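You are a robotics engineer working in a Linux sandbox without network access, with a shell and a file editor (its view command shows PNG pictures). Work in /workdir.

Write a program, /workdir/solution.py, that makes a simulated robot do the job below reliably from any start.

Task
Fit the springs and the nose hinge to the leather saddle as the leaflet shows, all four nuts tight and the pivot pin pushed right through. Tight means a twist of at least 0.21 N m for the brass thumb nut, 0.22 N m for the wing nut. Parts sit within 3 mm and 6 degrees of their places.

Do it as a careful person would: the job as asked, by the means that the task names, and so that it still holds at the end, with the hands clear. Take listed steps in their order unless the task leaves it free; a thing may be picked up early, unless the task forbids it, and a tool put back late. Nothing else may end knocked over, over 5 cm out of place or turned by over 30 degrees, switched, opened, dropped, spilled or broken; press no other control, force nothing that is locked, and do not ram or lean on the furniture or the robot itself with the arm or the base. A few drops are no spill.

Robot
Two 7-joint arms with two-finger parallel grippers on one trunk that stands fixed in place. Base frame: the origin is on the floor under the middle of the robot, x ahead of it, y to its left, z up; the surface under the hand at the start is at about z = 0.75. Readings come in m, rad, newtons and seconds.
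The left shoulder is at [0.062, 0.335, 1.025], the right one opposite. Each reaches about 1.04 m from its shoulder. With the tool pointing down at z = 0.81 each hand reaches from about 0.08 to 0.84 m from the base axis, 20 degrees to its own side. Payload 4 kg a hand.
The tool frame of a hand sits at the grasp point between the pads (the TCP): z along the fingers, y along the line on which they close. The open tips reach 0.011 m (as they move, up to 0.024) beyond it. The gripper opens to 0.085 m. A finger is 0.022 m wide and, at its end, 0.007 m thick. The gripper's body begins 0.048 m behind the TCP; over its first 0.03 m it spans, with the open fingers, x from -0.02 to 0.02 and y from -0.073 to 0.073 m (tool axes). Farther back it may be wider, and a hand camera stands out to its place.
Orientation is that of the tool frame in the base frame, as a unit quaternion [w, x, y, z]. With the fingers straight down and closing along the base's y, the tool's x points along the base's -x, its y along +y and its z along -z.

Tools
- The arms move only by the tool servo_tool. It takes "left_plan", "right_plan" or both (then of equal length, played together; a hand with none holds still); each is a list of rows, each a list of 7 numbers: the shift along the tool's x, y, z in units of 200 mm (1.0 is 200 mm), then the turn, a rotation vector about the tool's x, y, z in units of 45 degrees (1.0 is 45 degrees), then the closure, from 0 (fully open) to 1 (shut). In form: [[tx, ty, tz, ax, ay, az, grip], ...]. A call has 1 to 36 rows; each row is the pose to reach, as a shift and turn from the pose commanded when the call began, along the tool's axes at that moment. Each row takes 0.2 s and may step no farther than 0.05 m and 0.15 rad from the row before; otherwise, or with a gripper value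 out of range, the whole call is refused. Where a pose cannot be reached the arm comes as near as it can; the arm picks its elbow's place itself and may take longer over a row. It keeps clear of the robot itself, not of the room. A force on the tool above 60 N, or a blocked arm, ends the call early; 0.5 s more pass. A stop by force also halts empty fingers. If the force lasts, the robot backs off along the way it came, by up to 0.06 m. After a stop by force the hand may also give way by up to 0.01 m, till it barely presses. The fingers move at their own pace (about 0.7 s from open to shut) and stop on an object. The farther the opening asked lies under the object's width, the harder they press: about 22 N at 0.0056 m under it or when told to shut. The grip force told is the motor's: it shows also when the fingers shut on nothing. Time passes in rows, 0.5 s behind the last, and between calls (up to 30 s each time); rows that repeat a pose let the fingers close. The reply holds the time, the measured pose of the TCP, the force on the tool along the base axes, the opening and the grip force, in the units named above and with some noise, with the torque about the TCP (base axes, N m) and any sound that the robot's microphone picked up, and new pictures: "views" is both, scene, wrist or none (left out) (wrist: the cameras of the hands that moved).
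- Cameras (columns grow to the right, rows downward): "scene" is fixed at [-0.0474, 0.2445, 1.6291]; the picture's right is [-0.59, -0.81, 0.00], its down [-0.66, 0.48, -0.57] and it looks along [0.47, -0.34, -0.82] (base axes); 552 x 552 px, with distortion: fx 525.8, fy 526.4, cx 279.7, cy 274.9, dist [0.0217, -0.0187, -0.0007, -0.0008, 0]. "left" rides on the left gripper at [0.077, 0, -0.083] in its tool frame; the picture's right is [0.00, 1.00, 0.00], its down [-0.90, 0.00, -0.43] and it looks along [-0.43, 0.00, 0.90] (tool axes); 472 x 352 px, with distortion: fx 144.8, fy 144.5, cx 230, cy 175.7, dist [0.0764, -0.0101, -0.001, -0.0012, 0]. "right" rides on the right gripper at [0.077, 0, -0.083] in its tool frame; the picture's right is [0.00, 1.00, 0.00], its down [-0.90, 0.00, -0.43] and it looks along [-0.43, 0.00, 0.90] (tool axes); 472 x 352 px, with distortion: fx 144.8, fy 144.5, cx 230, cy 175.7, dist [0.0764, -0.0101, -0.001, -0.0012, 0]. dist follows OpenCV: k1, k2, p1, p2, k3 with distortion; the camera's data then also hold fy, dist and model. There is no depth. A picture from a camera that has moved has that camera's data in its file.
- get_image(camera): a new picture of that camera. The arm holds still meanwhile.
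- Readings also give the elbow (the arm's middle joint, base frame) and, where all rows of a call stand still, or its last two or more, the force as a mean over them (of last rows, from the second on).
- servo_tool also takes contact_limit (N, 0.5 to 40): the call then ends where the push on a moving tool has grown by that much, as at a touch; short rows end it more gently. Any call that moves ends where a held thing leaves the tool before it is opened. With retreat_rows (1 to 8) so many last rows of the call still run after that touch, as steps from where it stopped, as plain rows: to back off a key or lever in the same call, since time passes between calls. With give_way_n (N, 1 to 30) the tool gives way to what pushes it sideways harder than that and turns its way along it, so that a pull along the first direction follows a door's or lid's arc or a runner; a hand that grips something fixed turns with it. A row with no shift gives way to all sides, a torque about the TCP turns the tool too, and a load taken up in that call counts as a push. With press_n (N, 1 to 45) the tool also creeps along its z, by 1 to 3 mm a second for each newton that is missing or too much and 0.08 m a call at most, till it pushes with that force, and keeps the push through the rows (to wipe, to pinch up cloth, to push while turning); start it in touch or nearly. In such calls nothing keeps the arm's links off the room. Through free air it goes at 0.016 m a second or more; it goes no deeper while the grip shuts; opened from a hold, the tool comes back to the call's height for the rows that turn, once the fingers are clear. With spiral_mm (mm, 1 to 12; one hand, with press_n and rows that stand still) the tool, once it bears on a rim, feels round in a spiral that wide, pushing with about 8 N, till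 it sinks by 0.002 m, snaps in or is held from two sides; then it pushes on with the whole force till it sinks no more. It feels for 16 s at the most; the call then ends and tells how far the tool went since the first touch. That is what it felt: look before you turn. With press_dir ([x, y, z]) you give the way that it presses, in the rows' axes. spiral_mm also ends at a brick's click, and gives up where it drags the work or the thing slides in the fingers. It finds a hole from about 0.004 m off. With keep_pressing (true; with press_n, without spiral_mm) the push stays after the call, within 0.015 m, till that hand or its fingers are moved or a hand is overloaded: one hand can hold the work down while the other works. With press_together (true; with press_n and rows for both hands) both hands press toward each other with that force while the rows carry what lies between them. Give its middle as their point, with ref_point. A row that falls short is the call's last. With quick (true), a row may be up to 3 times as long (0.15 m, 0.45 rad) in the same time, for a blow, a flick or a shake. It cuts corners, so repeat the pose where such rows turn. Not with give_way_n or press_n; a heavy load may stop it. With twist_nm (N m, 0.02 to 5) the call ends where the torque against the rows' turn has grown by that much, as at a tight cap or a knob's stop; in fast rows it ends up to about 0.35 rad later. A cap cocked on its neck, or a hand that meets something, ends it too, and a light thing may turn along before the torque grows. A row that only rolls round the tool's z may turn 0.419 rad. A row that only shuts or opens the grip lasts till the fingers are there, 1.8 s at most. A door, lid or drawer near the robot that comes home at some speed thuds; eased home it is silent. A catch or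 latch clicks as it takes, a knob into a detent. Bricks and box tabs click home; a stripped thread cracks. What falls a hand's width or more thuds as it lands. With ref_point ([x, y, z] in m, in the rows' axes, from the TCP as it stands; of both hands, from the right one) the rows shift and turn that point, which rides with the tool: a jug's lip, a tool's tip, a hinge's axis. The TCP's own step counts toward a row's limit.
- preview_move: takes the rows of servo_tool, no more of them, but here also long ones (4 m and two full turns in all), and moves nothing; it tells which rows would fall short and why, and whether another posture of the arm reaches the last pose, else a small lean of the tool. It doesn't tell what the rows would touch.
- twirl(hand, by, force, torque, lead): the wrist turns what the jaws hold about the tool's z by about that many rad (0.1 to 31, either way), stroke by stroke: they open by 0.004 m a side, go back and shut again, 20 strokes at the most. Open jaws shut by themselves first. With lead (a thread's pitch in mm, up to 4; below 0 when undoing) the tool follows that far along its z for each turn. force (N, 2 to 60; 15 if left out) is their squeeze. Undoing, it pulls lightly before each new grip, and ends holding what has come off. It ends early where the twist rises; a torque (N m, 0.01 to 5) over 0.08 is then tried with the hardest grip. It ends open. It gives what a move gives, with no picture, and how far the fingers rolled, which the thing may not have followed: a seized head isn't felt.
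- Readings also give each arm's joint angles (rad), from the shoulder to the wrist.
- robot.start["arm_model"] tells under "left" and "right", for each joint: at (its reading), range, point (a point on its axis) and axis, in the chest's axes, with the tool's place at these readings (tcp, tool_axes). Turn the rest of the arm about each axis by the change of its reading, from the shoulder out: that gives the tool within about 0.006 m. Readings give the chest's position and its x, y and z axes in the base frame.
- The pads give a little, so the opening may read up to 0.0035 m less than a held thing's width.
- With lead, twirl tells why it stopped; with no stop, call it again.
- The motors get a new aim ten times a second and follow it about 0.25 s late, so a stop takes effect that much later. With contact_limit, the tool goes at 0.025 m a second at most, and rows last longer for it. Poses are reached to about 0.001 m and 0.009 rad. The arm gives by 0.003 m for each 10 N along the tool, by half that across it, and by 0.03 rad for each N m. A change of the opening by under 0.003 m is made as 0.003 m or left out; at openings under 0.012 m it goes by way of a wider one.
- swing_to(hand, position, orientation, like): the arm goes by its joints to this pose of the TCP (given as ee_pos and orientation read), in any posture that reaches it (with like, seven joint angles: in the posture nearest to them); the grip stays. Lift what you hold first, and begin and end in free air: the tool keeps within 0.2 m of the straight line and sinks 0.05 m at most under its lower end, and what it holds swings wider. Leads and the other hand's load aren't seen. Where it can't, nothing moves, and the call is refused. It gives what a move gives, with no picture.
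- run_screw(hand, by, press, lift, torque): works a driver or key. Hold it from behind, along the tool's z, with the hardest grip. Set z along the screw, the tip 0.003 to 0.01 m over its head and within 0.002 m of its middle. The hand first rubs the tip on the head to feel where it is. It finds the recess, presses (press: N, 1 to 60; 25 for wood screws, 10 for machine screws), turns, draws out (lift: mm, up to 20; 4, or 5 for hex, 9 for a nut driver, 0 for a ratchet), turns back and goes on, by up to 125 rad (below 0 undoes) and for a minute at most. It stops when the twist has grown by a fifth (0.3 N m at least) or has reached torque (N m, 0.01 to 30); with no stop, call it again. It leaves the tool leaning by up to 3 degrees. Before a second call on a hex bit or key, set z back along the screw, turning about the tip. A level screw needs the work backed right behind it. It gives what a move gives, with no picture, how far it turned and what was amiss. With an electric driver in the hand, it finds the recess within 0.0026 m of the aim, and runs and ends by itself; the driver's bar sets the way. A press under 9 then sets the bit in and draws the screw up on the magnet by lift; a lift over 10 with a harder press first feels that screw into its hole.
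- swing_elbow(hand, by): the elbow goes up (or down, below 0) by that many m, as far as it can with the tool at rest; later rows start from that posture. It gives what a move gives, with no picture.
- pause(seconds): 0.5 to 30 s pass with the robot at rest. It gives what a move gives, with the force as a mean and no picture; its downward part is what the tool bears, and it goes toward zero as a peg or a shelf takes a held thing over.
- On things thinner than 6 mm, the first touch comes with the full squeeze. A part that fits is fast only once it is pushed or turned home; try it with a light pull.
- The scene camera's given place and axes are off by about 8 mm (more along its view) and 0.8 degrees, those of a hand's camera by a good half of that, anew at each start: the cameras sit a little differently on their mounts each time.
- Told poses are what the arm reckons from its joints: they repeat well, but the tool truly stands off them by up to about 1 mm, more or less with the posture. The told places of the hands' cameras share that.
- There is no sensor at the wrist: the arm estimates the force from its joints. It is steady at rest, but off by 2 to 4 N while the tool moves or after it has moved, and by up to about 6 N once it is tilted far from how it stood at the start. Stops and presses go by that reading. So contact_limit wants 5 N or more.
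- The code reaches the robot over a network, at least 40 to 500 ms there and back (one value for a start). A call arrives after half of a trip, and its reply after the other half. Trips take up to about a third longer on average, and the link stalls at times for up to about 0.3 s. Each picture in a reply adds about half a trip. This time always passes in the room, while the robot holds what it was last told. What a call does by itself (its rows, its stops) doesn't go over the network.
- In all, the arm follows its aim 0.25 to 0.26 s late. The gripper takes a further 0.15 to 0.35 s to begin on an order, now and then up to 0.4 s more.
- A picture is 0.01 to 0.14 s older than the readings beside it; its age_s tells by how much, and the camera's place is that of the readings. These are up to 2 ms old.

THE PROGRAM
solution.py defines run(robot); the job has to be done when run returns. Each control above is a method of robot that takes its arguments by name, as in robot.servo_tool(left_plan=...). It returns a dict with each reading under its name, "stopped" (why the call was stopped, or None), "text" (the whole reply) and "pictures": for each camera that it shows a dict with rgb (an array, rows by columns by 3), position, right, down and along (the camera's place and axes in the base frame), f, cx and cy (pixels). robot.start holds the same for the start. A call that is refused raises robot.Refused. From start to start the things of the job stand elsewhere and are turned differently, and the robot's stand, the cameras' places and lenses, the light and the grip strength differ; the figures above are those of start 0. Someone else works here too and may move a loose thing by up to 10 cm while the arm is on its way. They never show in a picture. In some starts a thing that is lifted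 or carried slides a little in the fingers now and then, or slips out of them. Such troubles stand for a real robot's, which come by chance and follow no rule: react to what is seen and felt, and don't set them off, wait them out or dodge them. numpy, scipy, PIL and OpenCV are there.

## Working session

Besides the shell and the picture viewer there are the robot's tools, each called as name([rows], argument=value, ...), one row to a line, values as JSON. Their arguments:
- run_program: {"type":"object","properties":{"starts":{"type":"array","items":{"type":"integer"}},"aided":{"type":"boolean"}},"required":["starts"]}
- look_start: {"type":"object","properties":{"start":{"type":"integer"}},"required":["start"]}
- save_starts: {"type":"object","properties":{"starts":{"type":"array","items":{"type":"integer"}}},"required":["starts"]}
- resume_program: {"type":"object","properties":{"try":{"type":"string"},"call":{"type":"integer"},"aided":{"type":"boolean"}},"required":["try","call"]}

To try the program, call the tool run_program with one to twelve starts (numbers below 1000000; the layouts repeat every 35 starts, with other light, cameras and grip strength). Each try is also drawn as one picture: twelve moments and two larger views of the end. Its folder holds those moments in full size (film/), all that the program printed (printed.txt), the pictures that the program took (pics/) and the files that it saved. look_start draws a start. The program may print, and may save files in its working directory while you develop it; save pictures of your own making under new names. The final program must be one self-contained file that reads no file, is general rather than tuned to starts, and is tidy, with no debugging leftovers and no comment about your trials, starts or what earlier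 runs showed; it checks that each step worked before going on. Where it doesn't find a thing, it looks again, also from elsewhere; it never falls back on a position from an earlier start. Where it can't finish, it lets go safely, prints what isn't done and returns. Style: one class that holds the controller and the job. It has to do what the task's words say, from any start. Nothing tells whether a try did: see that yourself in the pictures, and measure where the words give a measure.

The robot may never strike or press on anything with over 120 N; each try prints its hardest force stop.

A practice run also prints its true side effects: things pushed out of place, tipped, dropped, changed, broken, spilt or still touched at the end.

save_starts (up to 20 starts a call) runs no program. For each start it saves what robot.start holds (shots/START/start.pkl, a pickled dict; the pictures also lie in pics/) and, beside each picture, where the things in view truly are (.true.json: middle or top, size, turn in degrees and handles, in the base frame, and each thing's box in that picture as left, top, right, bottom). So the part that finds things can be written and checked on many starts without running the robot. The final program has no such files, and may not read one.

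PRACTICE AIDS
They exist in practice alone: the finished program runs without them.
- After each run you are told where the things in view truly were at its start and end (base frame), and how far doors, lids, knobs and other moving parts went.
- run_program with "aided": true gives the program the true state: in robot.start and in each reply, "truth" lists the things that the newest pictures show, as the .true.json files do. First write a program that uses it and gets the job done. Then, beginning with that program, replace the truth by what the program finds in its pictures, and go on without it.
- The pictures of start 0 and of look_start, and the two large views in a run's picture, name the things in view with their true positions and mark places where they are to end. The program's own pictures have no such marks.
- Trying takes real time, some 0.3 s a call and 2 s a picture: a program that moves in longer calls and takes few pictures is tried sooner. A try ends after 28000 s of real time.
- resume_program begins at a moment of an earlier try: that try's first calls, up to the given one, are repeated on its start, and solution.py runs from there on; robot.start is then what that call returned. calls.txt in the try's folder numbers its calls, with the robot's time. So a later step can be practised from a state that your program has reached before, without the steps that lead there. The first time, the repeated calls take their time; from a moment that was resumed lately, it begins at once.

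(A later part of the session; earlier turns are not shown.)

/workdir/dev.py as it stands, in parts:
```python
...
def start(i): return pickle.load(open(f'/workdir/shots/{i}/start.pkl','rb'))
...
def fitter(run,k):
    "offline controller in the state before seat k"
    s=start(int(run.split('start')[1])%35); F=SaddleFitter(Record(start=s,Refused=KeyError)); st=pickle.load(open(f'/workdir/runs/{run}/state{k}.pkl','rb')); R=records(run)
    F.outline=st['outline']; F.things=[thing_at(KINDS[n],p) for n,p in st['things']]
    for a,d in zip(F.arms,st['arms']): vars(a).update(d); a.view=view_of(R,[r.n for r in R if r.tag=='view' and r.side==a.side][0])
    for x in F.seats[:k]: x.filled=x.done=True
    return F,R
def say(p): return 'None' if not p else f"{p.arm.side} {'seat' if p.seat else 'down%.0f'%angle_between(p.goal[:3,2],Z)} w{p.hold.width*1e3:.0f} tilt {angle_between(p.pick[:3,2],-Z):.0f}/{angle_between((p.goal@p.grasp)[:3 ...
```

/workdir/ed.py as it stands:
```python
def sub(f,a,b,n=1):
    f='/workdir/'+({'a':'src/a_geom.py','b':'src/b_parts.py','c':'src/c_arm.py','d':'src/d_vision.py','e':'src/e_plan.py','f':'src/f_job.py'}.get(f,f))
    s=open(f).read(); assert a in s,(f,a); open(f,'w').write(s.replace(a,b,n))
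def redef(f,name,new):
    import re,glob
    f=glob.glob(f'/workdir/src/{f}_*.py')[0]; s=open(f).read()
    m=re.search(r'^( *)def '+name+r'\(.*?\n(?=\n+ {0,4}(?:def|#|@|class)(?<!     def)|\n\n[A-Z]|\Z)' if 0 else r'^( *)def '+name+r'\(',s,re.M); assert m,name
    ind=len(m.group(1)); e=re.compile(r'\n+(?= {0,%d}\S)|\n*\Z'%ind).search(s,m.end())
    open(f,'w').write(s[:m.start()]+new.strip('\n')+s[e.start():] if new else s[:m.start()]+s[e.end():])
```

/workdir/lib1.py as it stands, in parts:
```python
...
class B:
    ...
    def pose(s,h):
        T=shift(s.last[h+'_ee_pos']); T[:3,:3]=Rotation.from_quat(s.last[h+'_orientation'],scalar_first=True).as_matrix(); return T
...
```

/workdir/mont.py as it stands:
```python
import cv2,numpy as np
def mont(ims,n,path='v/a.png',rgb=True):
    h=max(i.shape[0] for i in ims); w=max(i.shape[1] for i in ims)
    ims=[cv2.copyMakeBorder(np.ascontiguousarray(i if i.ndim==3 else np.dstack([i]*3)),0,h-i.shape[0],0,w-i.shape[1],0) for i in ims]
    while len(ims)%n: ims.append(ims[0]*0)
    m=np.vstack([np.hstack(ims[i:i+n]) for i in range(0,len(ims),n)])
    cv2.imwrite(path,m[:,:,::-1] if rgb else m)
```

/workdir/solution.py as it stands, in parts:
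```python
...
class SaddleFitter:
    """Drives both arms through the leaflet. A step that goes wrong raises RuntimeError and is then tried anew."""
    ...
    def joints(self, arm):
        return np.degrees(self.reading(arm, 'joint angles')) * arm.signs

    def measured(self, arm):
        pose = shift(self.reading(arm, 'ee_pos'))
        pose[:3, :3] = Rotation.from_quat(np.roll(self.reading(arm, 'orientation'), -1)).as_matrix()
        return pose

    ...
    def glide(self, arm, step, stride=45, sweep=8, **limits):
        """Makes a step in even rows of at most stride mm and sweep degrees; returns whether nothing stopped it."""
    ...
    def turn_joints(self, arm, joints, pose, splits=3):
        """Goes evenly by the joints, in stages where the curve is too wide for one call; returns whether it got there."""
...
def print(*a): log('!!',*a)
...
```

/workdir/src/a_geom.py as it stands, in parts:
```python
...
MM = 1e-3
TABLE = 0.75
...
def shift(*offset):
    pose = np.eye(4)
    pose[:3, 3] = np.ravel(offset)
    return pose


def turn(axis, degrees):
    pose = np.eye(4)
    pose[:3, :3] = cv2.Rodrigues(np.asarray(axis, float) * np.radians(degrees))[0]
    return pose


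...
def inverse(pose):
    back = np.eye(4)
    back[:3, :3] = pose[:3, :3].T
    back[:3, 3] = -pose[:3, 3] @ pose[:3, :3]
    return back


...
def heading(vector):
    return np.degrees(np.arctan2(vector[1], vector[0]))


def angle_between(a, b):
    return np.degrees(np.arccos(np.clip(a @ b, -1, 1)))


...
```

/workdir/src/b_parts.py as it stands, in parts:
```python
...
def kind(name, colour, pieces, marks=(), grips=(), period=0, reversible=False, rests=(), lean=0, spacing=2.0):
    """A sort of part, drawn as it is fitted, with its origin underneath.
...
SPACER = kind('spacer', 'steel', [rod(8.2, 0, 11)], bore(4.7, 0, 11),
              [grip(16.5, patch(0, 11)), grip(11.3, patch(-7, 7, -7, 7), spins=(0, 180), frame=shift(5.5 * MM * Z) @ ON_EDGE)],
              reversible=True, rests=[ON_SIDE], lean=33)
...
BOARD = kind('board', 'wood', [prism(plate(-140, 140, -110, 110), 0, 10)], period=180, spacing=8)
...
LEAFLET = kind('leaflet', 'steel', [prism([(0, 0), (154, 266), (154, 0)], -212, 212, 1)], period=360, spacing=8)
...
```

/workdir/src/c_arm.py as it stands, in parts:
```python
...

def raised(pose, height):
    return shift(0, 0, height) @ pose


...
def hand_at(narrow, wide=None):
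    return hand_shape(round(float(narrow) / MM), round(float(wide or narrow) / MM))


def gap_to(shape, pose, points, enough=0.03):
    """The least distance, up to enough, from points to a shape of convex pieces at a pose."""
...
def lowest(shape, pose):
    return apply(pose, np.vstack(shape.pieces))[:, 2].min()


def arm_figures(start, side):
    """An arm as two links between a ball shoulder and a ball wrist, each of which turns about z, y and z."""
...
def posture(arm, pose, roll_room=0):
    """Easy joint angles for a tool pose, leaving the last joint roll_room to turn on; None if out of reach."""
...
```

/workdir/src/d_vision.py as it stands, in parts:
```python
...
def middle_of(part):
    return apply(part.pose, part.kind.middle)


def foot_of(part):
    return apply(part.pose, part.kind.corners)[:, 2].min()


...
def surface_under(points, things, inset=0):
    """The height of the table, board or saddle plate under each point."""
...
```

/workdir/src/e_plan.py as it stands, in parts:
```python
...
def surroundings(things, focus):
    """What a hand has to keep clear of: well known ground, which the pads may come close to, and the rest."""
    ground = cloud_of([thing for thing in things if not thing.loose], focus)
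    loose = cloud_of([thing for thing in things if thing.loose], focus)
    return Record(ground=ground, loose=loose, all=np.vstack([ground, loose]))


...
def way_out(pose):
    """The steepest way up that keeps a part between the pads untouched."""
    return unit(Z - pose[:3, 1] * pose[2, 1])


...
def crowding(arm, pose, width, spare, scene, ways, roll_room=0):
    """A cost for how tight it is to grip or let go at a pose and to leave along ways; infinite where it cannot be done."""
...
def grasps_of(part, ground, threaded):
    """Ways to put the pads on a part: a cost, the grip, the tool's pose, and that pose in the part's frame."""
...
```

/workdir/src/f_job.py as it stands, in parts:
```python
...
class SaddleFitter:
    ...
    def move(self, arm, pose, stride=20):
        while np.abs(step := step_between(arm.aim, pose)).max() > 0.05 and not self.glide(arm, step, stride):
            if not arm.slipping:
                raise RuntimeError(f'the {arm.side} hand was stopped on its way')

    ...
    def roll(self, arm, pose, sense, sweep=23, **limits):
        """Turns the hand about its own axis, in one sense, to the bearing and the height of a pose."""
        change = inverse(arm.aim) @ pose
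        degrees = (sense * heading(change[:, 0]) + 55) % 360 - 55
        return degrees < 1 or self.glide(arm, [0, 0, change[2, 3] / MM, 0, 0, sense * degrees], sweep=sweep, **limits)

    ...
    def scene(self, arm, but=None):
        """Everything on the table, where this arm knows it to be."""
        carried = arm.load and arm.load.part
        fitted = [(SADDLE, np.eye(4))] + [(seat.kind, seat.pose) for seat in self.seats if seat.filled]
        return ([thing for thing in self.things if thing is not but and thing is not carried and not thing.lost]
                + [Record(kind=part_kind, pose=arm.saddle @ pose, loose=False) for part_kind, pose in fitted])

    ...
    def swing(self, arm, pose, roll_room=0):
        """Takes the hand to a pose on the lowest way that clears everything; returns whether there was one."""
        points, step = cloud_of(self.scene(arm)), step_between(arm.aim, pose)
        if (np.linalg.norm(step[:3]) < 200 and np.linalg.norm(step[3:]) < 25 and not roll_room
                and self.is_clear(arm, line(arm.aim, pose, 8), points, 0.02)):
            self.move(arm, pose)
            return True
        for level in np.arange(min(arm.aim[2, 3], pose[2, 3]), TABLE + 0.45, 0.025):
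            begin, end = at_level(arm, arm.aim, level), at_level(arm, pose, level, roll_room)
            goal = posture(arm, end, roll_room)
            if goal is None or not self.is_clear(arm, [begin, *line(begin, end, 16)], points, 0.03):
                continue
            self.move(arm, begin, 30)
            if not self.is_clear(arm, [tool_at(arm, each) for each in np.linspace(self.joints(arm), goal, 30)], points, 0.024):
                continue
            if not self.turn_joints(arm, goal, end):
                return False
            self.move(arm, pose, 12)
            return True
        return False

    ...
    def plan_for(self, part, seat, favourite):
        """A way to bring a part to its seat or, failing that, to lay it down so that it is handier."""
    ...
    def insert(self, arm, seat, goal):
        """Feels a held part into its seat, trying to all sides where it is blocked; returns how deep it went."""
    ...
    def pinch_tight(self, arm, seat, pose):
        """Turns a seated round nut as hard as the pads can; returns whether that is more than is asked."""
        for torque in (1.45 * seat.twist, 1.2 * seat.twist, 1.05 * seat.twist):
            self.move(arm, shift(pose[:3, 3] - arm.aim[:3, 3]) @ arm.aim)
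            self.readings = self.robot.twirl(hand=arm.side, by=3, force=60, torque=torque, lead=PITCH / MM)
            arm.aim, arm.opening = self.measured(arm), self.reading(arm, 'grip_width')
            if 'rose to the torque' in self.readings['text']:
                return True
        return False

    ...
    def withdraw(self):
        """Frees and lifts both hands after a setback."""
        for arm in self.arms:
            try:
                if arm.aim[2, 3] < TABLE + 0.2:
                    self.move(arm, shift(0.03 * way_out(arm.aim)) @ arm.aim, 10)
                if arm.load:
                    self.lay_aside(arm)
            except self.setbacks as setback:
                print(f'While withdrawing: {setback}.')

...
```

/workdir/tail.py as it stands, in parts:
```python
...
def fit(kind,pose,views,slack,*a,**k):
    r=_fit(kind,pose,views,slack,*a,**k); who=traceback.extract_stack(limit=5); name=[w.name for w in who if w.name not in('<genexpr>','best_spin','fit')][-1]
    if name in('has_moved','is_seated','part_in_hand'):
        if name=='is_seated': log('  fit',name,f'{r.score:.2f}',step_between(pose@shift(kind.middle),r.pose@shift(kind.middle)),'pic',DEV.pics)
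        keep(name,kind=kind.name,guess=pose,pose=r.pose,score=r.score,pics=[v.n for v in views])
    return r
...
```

```bash
cd /workdir; cat dev.py; cat lg.sh sm.sh; ./sm.sh 034 150 | head -120
```

```text
import os; os.environ["OMP_NUM_THREADS"]=os.environ["OPENBLAS_NUM_THREADS"]="1"
import pickle,glob,sys,time,os
for f in sorted(glob.glob('/workdir/src/*.py')): exec(compile(open(f).read(),f,'exec'))
from mont import mont
np.set_printoptions(suppress=True,linewidth=200,precision=2)
def rawview(p):
    T=shift(p['position']); T[:3,:3]=Rotation.from_matrix(np.c_[p['right'],p['down'],p['along']]).as_matrix()
    return Record(pose=T,lens=np.array([[p['f'],0,p['cx']],[0,p['fy'],p['cy']],[0,0,1]]),distortion=np.array(p['dist'],float),rgb=p['rgb'])
def tcp(r,h):
    T=shift(r[h+'_ee_pos']); T[:3,:3]=Rotation.from_quat(r[h+'_orientation'],scalar_first=True).as_matrix(); return T
def start(i): return pickle.load(open(f'/workdir/shots/{i}/start.pkl','rb'))
def survey(run,cache=True):
    f=f'/workdir/runs/{run}/cal.pkl'
    S=pickle.load(open(f'/workdir/runs/{run}/shots.pkl','rb')); vs=[]
    for s in S:
        v=hand_view(s,Record(side=s['hand'],mount=np.eye(4),grey=np.ones(3)),s['pose'],s['width']); v.tag=s['tag']; vs.append(v)
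    if cache and os.path.exists('/workdir/cache/'+run): cal=pickle.load(open('/workdir/cache/'+run,'rb'))
    else:
        T=rough_saddle(vs[:2]); cal={h:calibrate([v for v in vs if v.side==h and v.tag in (0,1,2)],T) for h in SIDES}
        os.makedirs('/workdir/cache',exist_ok=True); pickle.dump(cal,open('/workdir/cache/'+run,'wb'))
    for v in vs: v.pose=v.told@cal[v.side][0]
    for h in SIDES:
        g=colour_cast([v for v in vs if v.side==h and v.tag in(0,1,2)],cal[h][1])
        for v in vs:
            if v.side==h: v.classes=colour_classes(v.smooth,g)
    tr=[]
    for s in S:
        for t in s['truth'] or []:
            if not any(o['name']==t['name'] and np.linalg.norm(np.array(o['centre'])-t['centre'])<.005 for o in tr): tr.append(t)
    return vs[2:],cal,tr

TN={'leather washer':'thick leather washer','spacer':'hinge spacer','spring':'coil spring','cross bar':'spring cross bar','thumb nut':'brass thumb nut'}
def match(p,tr):
    L=[t for t in tr if t['name']==TN.get(p.kind.name,p.kind.name)]
    if not L: return None
    return min(L,key=lambda t:np.linalg.norm(np.array(t['centre'])-middle_of(p)))
def draw(v,p,size=200,text=''):
    body,T=p.kind.body,p.pose
    idx=visible_edges(body,apply(inverse(T),v.pose[:3,3])); P=apply(T,body.points[idx]); px=project(v,P); P=P[in_picture(v,px,0)]; px=px[in_picture(v,px,0)]
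    if not len(px): return np.zeros((size,size,3),np.uint8)
    c=(px.min(0)+px.max(0))/2; k=size/(np.ptp(px,axis=0).max()+14); M=np.array([[k,0,size/2-k*c[0]],[0,k,size/2-k*c[1]]])
    im=cv2.warpAffine(v.picture['rgb'],M,(size,size),flags=cv2.INTER_CUBIC)
    for q,ok in zip(px*k+M[:,2],is_shown(v,P,px)): cv2.circle(im,tuple(np.round(q*8).astype(int)),6,(0,120,255) if ok else (255,0,255),-1,cv2.LINE_AA,3)
    cv2.putText(im,text,(2,12),0,.42,(0,0,0),3); cv2.putText(im,text,(2,12),0,.42,(255,255,0)); return im
KINDS={k.name:k for k in list(globals().values()) if isinstance(k,Record) and hasattr(k,'grips')}
def parts_of(run): return [Record(kind=KINDS[n],pose=T,score=sc) for n,T,sc in pickle.load(open('/workdir/cache/'+run+'.parts','rb'))]
def records(run):
    R=[]; f=open(f'/workdir/runs/{run}/views.pkl','rb')
    try:
        while True: R.append(Record(**pickle.load(f)))
    except Exception: pass
    return R
def view_of(R,n):
    r=[r for r in R if r.tag=='view' and r.n==n][0]; v=hand_view(r.picture,r,r.tool,r.opening); v.n=n; v.truth=r.truth; v.saddle=r.saddle; return v
def part_of(r): return Record(kind=KINDS[r.kind],pose=r.pose)
def crop(v,point,half=30,size=240,text=''):
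    c=project(v,np.array(point)*MM); k=size/2/half; im=cv2.warpAffine(v.picture['rgb'],np.array([[k,0,size/2-k*c[0]],[0,k,size/2-k*c[1]]]),(size,size),flags=cv2.INTER_CUBIC)
    cv2.putText(im,text or str(getattr(v,'n','')),(2,12),0,.42,(255,255,0)); return im
def rec_at(R,tag,pic): return [r for r in R if r.tag==tag and r.pics[-1]==pic]
def fitter(run,k):
    "offline controller in the state before seat k"
    s=start(int(run.split('start')[1])%35); F=SaddleFitter(Record(start=s,Refused=KeyError)); st=pickle.load(open(f'/workdir/runs/{run}/state{k}.pkl','rb')); R=records(run)
    F.outline=st['outline']; F.things=[thing_at(KINDS[n],p) for n,p in st['things']]
    for a,d in zip(F.arms,st['arms']): vars(a).update(d); a.view=view_of(R,[r.n for r in R if r.tag=='view' and r.side==a.side][0])
    for x in F.seats[:k]: x.filled=x.done=True
    return F,R
def say(p): return 'None' if not p else f"{p.arm.side} {'seat' if p.seat else 'down%.0f'%angle_between(p.goal[:3,2],Z)} w{p.hold.width*1e3:.0f} tilt {angle_between(p.pick[:3,2],-Z):.0f}/{angle_between((p.goal@p.grasp)[:3,2],-Z):.0f} side {np.degrees(np.arcsin(p.pick[2,1])):.0f} c{p.cost:.0f} sp{p.spare*1e3:.0f}"
#!/bin/bash
# lg.sh RUN [from-regex] : compact log
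sed -n "/${2:-.}/,\$p" runs/$1/log.txt | sed -e 's/-0\. /0 /g; s/-0\.\]/0]/; s/0\. /0 /g; s/leather //; s/truetilt/tt/' | tr -s ' ' | cut -c1-190
#!/bin/bash
# sm.sh NNN : setbacks of all runs of a batch
for d in runs/$1_*; do echo "== ${d#runs/} grip $(grep -m1 held $d/log.txt | awk '{print $5}') $(tail -1 $d/log.txt)"; grep -E '!!|Error' $d/log.txt | grep -v "Not done" | sed -e 's/ [0-9]* !! / /; s/ on the / /; s/ stud//; s/leather //g; s/: the /: /' | cut -c1-${2:-110}; done
== 034_start14 grip 41.7 961 2492 END real 3028
843 thumb nut right long: right hand did not get where it was sent.
845 thumb nut right long: right hand did not get where it was sent.
847 thumb nut right long: right hand did not get where it was sent.
868 thumb nut right long: right hand did not get where it was sent.
870 thumb nut right long: right hand did not get where it was sent.
872 thumb nut right long: right hand did not get where it was sent.
891 thumb nut right long: right hand did not get where it was sent.
893 thumb nut right long: right hand did not get where it was sent.
894 While withdrawing: right hand did not get where it was sent.
896 thumb nut right long: right hand did not get where it was sent.
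915 thumb nut right long: right hand did not get where it was sent.
917 thumb nut right long: right hand did not get where it was sent.
937 thumb nut right long: right hand did not get where it was sent.
939 thumb nut right long: right hand did not get where it was sent.
959 thumb nut right long: right hand did not get where it was sent.
960 Giving up: thumb nut right long could not be fitted.
961 While withdrawing: right hand did not get where it was sent.
== 034_start2 grip 41.5 948 2316 END real 2862
437 pivot block in the clevis: pivot block slipped out of the fingers.
852 thumb nut right long: right hand did not get where it was sent.
854 thumb nut right long: right hand did not get where it was sent.
856 thumb nut right long: right hand did not get where it was sent.
875 thumb nut right long: right hand did not get where it was sent.
877 thumb nut right long: right hand did not get where it was sent.
879 thumb nut right long: right hand did not get where it was sent.
898 thumb nut right long: right hand did not get where it was sent.
900 thumb nut right long: right hand did not get where it was sent.
901 While withdrawing: right hand did not get where it was sent.
902 thumb nut right long: right hand did not get where it was sent.
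921 thumb nut right long: right hand did not get where it was sent.
923 thumb nut right long: right hand did not get where it was sent.
925 thumb nut right long: right hand did not get where it was sent.
944 thumb nut right long: right hand did not get where it was sent.
946 thumb nut right long: right hand did not get where it was sent.
947 While withdrawing: right hand did not get where it was sent.
948 thumb nut right long: right hand did not get where it was sent.
948 Giving up: thumb nut right long could not be fitted.
== 034_start22 grip 26.7 707 1613 END real 2275
217 wing nut rear nose: wing nut slipped out of the fingers.
245 wing nut rear nose: there is no way to take the wing nut.
264 wing nut rear nose: there is no way to take the wing nut.
283 wing nut rear nose: there is no way to take the wing nut.
302 wing nut rear nose: there is no way to take the wing nut.
420 wing nut front nose: there is no way to take the wing nut.
439 wing nut front nose: there is no way to take the wing nut.
458 wing nut front nose: there is no way to take the wing nut.
477 wing nut front nose: there is no way to take the wing nut.
496 wing nut front nose: there is no way to take the wing nut.
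515 wing nut front nose: there is no way to take the wing nut.
534 wing nut front nose: there is no way to take the wing nut.
553 wing nut front nose: there is no way to take the wing nut.
572 wing nut front nose: there is no way to take the wing nut.
591 wing nut front nose: there is no way to take the wing nut.
610 wing nut front nose: there is no way to take the wing nut.
629 wing nut front nose: there is no way to take the wing nut.
648 wing nut front nose: there is no way to take the wing nut.
667 wing nut front nose: there is no way to take the wing nut.
686 wing nut front nose: there is no way to take the wing nut.
705 wing nut front nose: there is no way to take the wing nut.
706 Giving up: wing nut front nose could not be fitted.
== 034_start39 grip 37.0 867 2110 END real 3002
809 thumb nut right long: right hand did not get where it was sent.
810 While withdrawing: right hand did not get where it was sent.
811 thumb nut right long: right hand did not get where it was sent.
812 While withdrawing: right hand did not get where it was sent.
813 thumb nut right long: right hand did not get where it was sent.
814 While withdrawing: right hand did not get where it was sent.
815 thumb nut right long: right hand did not get where it was sent.
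816 thumb nut right long: right hand did not get where it was sent.
817 thumb nut right long: right hand did not get where it was sent.
836 thumb nut right long: right hand did not get where it was sent.
837 While withdrawing: right hand did not get where it was sent.
838 thumb nut right long: right hand did not get where it was sent.
839 While withdrawing: right hand did not get where it was sent.
840 thumb nut right long: right hand did not get where it was sent.
841 While withdrawing: right hand did not get where it was sent.
842 thumb nut right long: right hand did not get where it was sent.
843 thumb nut right long: right hand did not get where it was sent.
861 thumb nut right long: right hand did not get where it was sent.
862 While withdrawing: right hand did not get where it was sent.
863 thumb nut right long: right hand did not get where it was sent.
864 While withdrawing: right hand did not get where it was sent.
865 thumb nut right long: right hand did not get where it was sent.
866 While withdrawing: right hand did not get where it was sent.
867 thumb nut right long: right hand did not get where it was sent.
867 Giving up: thumb nut right long could not be fitted.
== 034_start41 grip 32.0 1234 2702 END real 4007
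401 pivot block in the clevis: pivot block slipped out of the fingers.
576 spring cup right long: spring cup seems to have moved.
774 spring cup left long: spring cup on the left long stud does not go in.
780 While withdrawing: spring cup slipped out of the fingers.
1152 thumb nut right long: right hand did not get where it was sent.
1153 While withdrawing: right hand did not get where it was sent.
1154 thumb nut right long: right hand did not get where it was sent.
1155 While withdrawing: right hand did not get where it was sent.
1156 thumb nut right long: right hand did not get where it was sent.
1157 While withdrawing: right hand did not get where it was sent.
1177 thumb nut right long: right hand did not get where it was sent.
1178 While withdrawing: right hand did not get where it was sent.
1179 thumb nut right long: right hand did not get where it was sent.
1180 While withdrawing: right hand did not get where it was sent.
1181 thumb nut right long: right hand did not get where it was sent.
1182 While withdrawing: right hand did not get where it was sent.
1183 thumb nut right long: right hand did not get where it was sent.
1184 thumb nut right long: right hand did not get where it was sent.
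1185 thumb nut right long: right hand did not get where it was sent.
1204 thumb nut right long: right hand did not get where it was sent.
1205 While withdrawing: right hand did not get where it was sent.
1206 thumb nut right long: right hand did not get where it was sent.
1207 While withdrawing: right hand did not get where it was sent.
1208 thumb nut right long: right hand did not get where it was sent.
1209 While withdrawing: right hand did not get where it was sent.
1229 thumb nut right long: right hand did not get where it was sent.
1230 While withdrawing: right hand did not get where it was sent.
1231 thumb nut right long: right hand did not get where it was sent.
1232 While withdrawing: right hand did not get where it was sent.
1233 thumb nut right long: right hand did not get where it was sent.
1234 While withdrawing: right hand did not get where it was sent.
1234 Giving up: thumb nut right long could not be fitted.
```

```bash
cd /workdir; cat src/*.py > solution.py; cat >> solution.py <<'EOF'

def run(robot):
    np.set_printoptions(suppress=True,precision=1)
    F=SaddleFitter(robot); a=F.arms[1]
    def show(t): print(t,F.joints(a),[l for l in F.readings['text'].split('\n') if not l.startswith(('left','right_','chest','clock'))],F.readings['stopped'])
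    for t,step in (('roll',[0,0,0,0,0,-60]),('still',[0,0,0,0,0,0]),('up',[0,0,-30,0,0,0]),('back',[0,0,0,0,0,15]),('back',[0,0,0,0,0,15]),('roll',[0,0,0,0,0,-60])):
        try: F.glide(a,step)
        except RuntimeError as e: print(e)
        show(t)
    print(F.turn_joints(a,F.joints(a),F.measured(a))); show('swing')
    for t,step in (('still',[0,0,0,0,0,0]),('up',[0,0,-30,0,0,0]),('far',[0,0,0,0,0,100]),('far',[0,0,-700,0,0,0]),('still',[0,0,0,0,0,0])):
        try: F.glide(a,step)
        except RuntimeError as e: print(e)
        show(t)
EOF
```

```text
(no output)
```

run_program(starts=[0], aided=true)

```text
start 0: the program ran to its end; ended at 19 s after 12 calls; force stops 0; side effects: none; picture: runs/035_start0/film.png
truly, at the start (base frame, m): coil spring middle [0.655, 0.037, 0.769], turned -90.0 degrees; spring cup middle [0.761, 0.066, 0.757], turned -172.0 degrees; thick leather washer middle [0.44, 0.12, 0.77], turned -90.0 degrees; coil spring middle [0.565, 0.114, 0.794], turned 123.0 degrees; spring cup middle [0.299, 0.14, 0.757], turned 141.0 degrees; thick leather washer middle [0.44, 0.055, 0.77], turned -90.0 degrees; spring cross bar middle [0.473, -0.56, 0.783], turned -11.0 degrees; thick leather washer middle [0.375, 0.12, 0.77], turned -90.0 degrees; hinge spacer middle [0.511, 0.128, 0.765], turned 155.0 degrees; thick leather washer middle [0.375, 0.055, 0.77], turned -90.0 degrees; hinge spacer middle [0.726, 0.149, 0.755], turned 16.0 degrees; nose hinge middle [0.493, -0.477, 0.782], turned -86.0 degrees; pivot block middle [0.622, -0.35, 0.787], turned -1.0 degrees; pivot pin middle [0.623, -0.413, 0.78], turned -86.0 degrees; brass thumb nut middle [0.575, 0.197, 0.767], turned -90.0 degrees; brass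 thumb nut middle [0.507, 0.197, 0.767], turned -90.0 degrees
truly, at the end (base frame, m): coil spring middle [0.655, 0.037, 0.769], turned -90.0 degrees; spring cup middle [0.761, 0.066, 0.757], turned -172.0 degrees; thick leather washer middle [0.44, 0.12, 0.77], turned -90.0 degrees; coil spring middle [0.565, 0.114, 0.794], turned 123.0 degrees; spring cup middle [0.299, 0.14, 0.757], turned 141.0 degrees; thick leather washer middle [0.44, 0.055, 0.77], turned -90.0 degrees; spring cross bar middle [0.473, -0.56, 0.783], turned -11.0 degrees; thick leather washer middle [0.375, 0.12, 0.77], turned -90.0 degrees; hinge spacer middle [0.511, 0.128, 0.765], turned 155.0 degrees; thick leather washer middle [0.375, 0.055, 0.77], turned -90.0 degrees; hinge spacer middle [0.726, 0.149, 0.755], turned 16.0 degrees; nose hinge middle [0.493, -0.477, 0.782], turned -86.0 degrees; pivot block middle [0.622, -0.35, 0.787], turned -1.0 degrees; pivot pin middle [0.623, -0.413, 0.78], turned -86.0 degrees; brass thumb nut middle [0.575, 0.197, 0.767], turned -90.0 degrees; brass thumb nut middle [0.507, 0.197, 0.767], turned -90.0 degrees
roll [ -35.7   58.7  115.2   86.3  -57.3  113.3 -175.4] ["right joints allow a turn about the tool's z of: [6.283, 0.0]"] None
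still [ -35.7   58.6  114.9   86.2  -57.2  113.3 -175.3] ["right joints allow a turn about the tool's z of: [6.283, 0.0]"] None
up [ -34.2   57.5  118.1   82.4  -57.6  117.4 -175.3] ["right joints allow a turn about the tool's z of: [6.283, 0.0]"] None
back [ -36.7   53.1  111.8   81.6  -53.5  112.5 -165.2] ["right joints allow a turn about the tool's z of: [6.283, -0.175]"] None
back [ -39.1   48.2  105.4   81.4  -48.7  107.2 -155.3] ["right joints allow a turn about the tool's z of: [6.283, -0.349]"] None
the right hand did not get where it was sent
roll [ -34.3   57.4  117.9   82.4  -57.5  117.3 -175.3] ['right hand out of reach, approached as far as the arm can: row 5 (row 5: joint 6, 7 at its end (1 is at the shoulder); short by 0.002 m and 0.14 rad)', "right joints allow a turn about the tool's z of: [6.283, 0.0]"] None
True
swing [ -34.3   57.4  117.8   82.4  -57.5  117.3 -175.2] [] None
still [ -34.3   57.4  117.8   82.4  -57.5  117.3 -175.2] ["right joints allow a turn about the tool's z of: [6.283, 0.0]"] None
the right hand did not get where it was sent
up [ -34.1   56.5  118.    81.3  -57.   117.9 -175.5] ['right hand out of reach, approached as far as the arm can: row 1 (row 1: joint 6, 7 at its end (1 is at the shoulder); short by 0.021 m and 0.0 rad)', "right joints allow a turn about the tool's z of: [6.283, 0.0]"] None
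far [-43.   34.4  88.6  81.3 -35.   95.9 -98.6] ["right joints allow a turn about the tool's z of: [5.236, -1.745]"] None
the right hand did not get where it was sent
far [ -15.6   19.4   40.6   46.   -14.3  117.7 -122.9] ['right hand out of reach, approached as far as the arm can: row 4 (row 4: joint 6 at its end (1 is at the shoulder); short by 0.016 m and 0.0 rad)', "right joints allow a turn about the tool's z of: [5.411, -0.873]"] None
still [ -15.7   19.4   40.7   46.   -14.4  117.7 -122.9] ["right joints allow a turn about the tool's z of: [5.411, -0.873]"] None
```

```bash
cd /workdir; python - <<'EOF'
from ed import *
sub('c','''def raised(pose, height):''','''def rolled_like(pose, other):
    """A tool pose, turned about its own axis to the bearing of another."""
    return pose @ turn(Z, heading((inverse(pose) @ other)[:, 0]))


def raised(pose, height):''')
sub('f','''            self.move(arm, pose)
            self.roll(arm, pose @ turn(Z, -stroke), -1)''','''            self.move(arm, rolled_like(pose, arm.aim))
            self.roll(arm, pose @ turn(Z, -stroke), -1)''')
sub('f','''            self.move(arm, shift(pose[:3, 3] - arm.aim[:3, 3]) @ arm.aim)
''','''            self.move(arm, rolled_like(pose, arm.aim))
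''')
sub('f','''            try:
                if arm.aim[2, 3] < TABLE + 0.2:''','''            try:
                if abs(self.joints(arm)[6]) > arm.limits[6] - 3:
                    self.glide(arm, [0, 0, 0, 0, 0, -15 * np.sign(self.joints(arm)[6])])
                if arm.aim[2, 3] < TABLE + 0.2:''')
sub('tail.py','who=traceback.extract_stack(limit=5)','who=traceback.extract_stack(limit=9)')
EOF
python - <<'EOF'
from dev import *
s=start(0); print(arm_figures(s,'right').limits)
EOF
./lg.sh 034_start66 | head -40
```

```text
[175. 126. 175. 145. 175. 117. 175.]
44 91 survey 22 [array([605.1, -69.9]), array([605.5, -70 ])] real 173
44 91 SEAT 0 washer on the rear nose stud real 173
54 136 pinpoint washer 0.64 [489.5 154.7 769.8] tilt 0 roll -0 err[-0.5 -0.3 -0.2] tt 0 pic 17
54 136 plan washer left seat tilt 0/0 cost -17 spare 14 fall 8 w28
59 153 push take short -0.2 calls 1 [-1.8 0.9 3.1]
61 157 held 26.5 32.1
65 163 inhand [0.7 0.2 0.2 1.2] pic 19
65 163 saddle [-0.5 -0.1 0 ]
67 171 push insert short 0.1 calls 1 [0.9 2.2 1.9]
70 174 fit is_seated 0.41 [-0.5 0.2 -0.4 1.4 1.7 -0.2] pic 20
70 174 SEAT 1 washer on the front nose stud real 262
81 195 pinpoint washer 0.65 [424.7 154.6 770 ] tilt 0 roll 0 err[-0.3 -0.4 0 ] tt 0 pic 23
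81 195 plan washer left seat tilt 0/0 cost -17 spare 14 fall 8 w28
86 212 push take short -0.0 calls 1 [-0.2 -0.5 1.1]
88 216 held 26.1 31.5
92 224 inhand [-0.3 0.2 0.8 0.7] pic 25
92 224 saddle [ 0.1 0.2 -0.1]
94 231 push insert short -0.2 calls 1 [0.7 0.9 3.5]
97 234 fit is_seated 0.41 [ 0.1 -0.9 0.4 1.7 1.3 0 ] pic 26
97 234 SEAT 2 spacer on the rear nose stud real 349
109 283 pinpoint spacer 0.25 [785.9 313.5 755.5] tilt 0 roll -0 err[-0.1 -0.5 0.5] tt 0 pic 29
109 283 plan thumb nut left down [731.3 269.8 750 ] 0 tilt 2/0 cost -14 spare 14 fall 0 w28
114 325 push take short -0.5 calls 1 [ 0.7 0.6 -0.3]
116 328 held 26.9 31.6
118 330 inhand [-1.9 1.3 1.6 0.7] pic 31
121 339 push put_down short 6.2 calls 2 [0.1 2.1 1.5]
133 386 pinpoint spacer 0.24 [785.9 313.4 755.5] tilt 0 roll -0 err[-0.1 -0.6 0.5] tt 0 pic 34
133 386 plan thumb nut left down [731.3 269.8 750 ] 0 tilt 2/0 cost -15 spare 14 fall 0 w28
138 426 push take short -0.3 calls 1 [1.2 1. 0.5]
140 431 held 27.3 32.2
142 432 inhand [-1.1 1.8 1.1 1. ] pic 36
144 435 stop servo_tool stopped in row 7 (left hand): the held thing left the tool; the commanded pose is now the measured one
145 437 !! spacer on the rear nose stud: the thumb nut slipped out of the fingers.
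155 478 pinpoint spacer 0.25 [786. 313.3 755.5] tilt 0 roll 0 err[0 -0.7 0.5] tt 0 pic 39
164 518 pinpoint spacer 0.24 [786.1 313.4 755.5] tilt 0 roll -0 err[ 0.1 -0.6 0.5] tt 0 pic 42
164 518 !! spacer on the rear nose stud: there is no way to take the spacer.
174 591 pinpoint spacer 0.26 [785.6 313.5 755.5] tilt 0 roll 0 err[-0.4 -0.5 0.5] tt 0 pic 45
183 631 pinpoint spacer 0.25 [785.7 313.3 755.5] tilt 0 roll 0 err[-0.3 -0.7 0.5] tt 0 pic 48
183 631 !! spacer on the rear nose stud: there is no way to take the spacer.
193 703 pinpoint spacer 0.25 [785.8 313.4 755.5] tilt 0 roll -0 err[-0.2 -0.6 0.5] tt 0 pic 51
```

View /workdir/runs/034_start66/film.png

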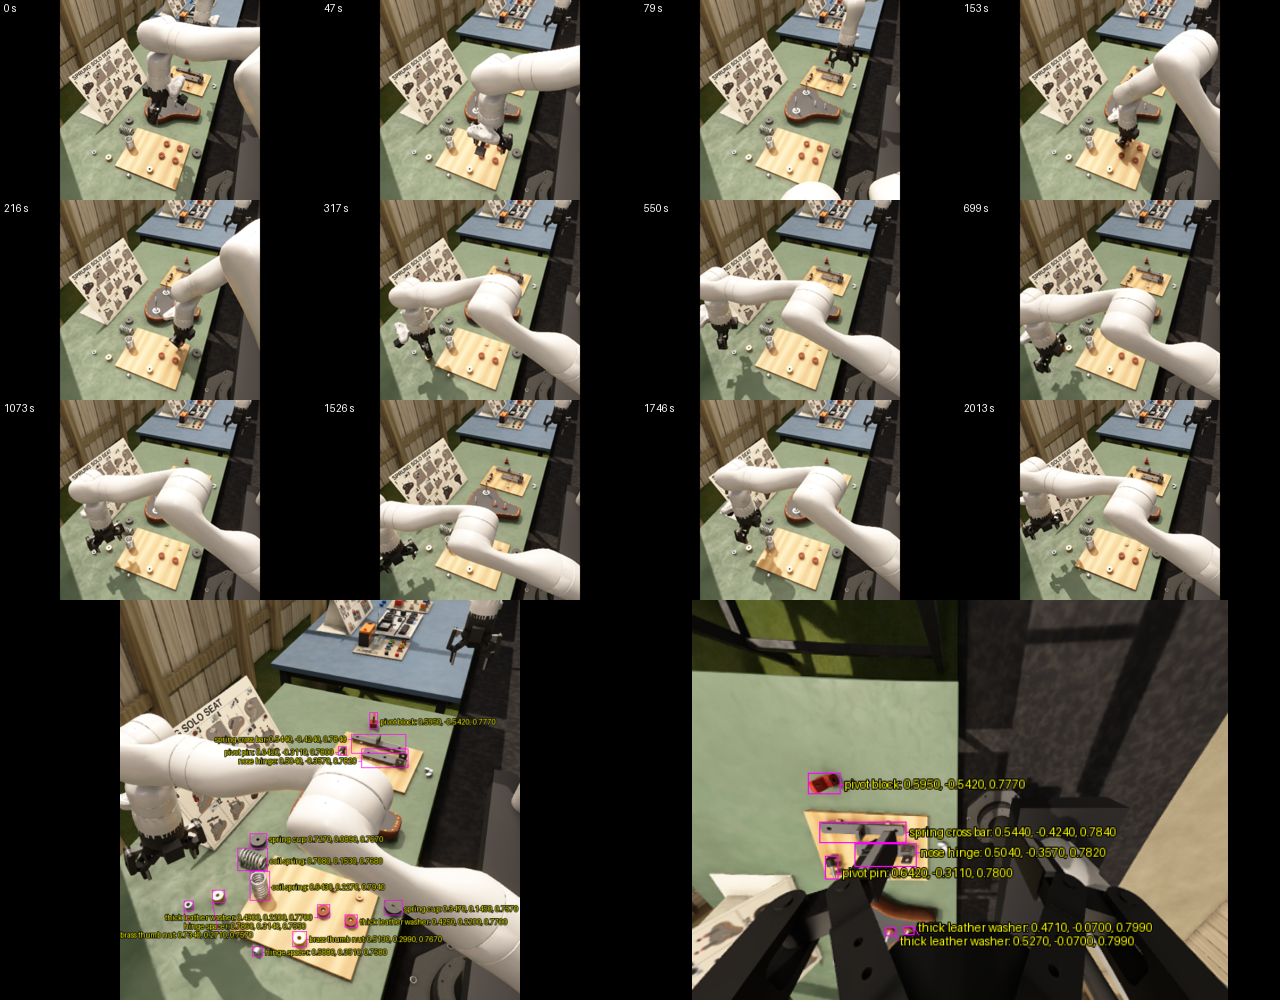

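```bash
cd /workdir; cat > /tmp/q1.py <<'EOF'
import sys; sys.path.insert(0,'/workdir')
from dev import *
F,R=fitter('034_start66',2)
a=F.arms[0]; print(a.shoulder,a.upper+a.lower,a.hand)
for part in [t for t in F.things if t.kind is SPACER]:
    print(middle_of(part),angle_between(part.pose[:3,2],Z))
    others=F.scene(a,part); here=surroundings(others,middle_of(part))
    ground=min(foot_of(part), surface_under(middle_of(part)[None], others)[0]); print('ground',ground)
    G=list(grasps_of(part,ground,False)); print(len(G))
    import collections; C=collections.Counter()
    for cost,hold,pick,grasp in G:
        hand=hand_at(hold.width,hold.width+7*MM)
        if lowest(hand.pads,pick)<TABLE+MM: C['low pad']+=1
        elif lowest(hand.rest,pick)<TABLE+4*MM: C['low rest']+=1
        elif posture(a,pick) is None: C['reach']+=1
        elif posture(a,shift(.035*way_out(pick))@pick) is None: C['reach2']+=1
        elif gap_to(hand.pads,raised(pick,4*MM),here.ground,5*MM)<1.8*MM: C['beside']+=1
        elif crowding(a,pick,hold.width,7*MM,here,[.035*way_out(pick)])==np.inf: C['crowd']+=1
        else: C['ok']+=1
    print(C)
    t=time.time(); print(say(F.plan_for(part,F.seats[2],a)),time.time()-t)
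print([(t.kind.name,middle_of(t)) for t in F.things if t.kind in (LEAFLET,BOARD)])
EOF
python /tmp/q1.py
```

```text
[0.06 0.33 1.02] 0.7353163750444864 0.30950064620287954
[0.79 0.31 0.75] 6.584210398766268
ground 0.7464636699988695
7228
Counter({'low pad': 7160, 'reach': 44, 'crowd': 24})
None 58.62495565414429
[0.78 0.32 0.77] 6.096946828013264
ground 0.75
71492
Counter({'reach': 25230, 'ok': 14070, 'crowd': 13744, 'low rest': 13440, 'low pad': 4396, 'reach2': 612})
left seat w16 tilt 6/0 side 0 c-3 sp14 47.95643925666809
[('board', array([0.53, 0.23, 0.75])), ('board', array([ 0.54, -0.35,  0.75])), ('leaflet', array([ 0.88, -0.06,  0.88]))]/workdir/src/e_plan.py:132: RuntimeWarning: invalid value encountered in scalar multiply
  yield cost + tilt_cost(pick) + 20 * (not hold.sure) + rolls * (4 * height / MM + tilt_cost(pick) * 3), hold, pick, grasp
```

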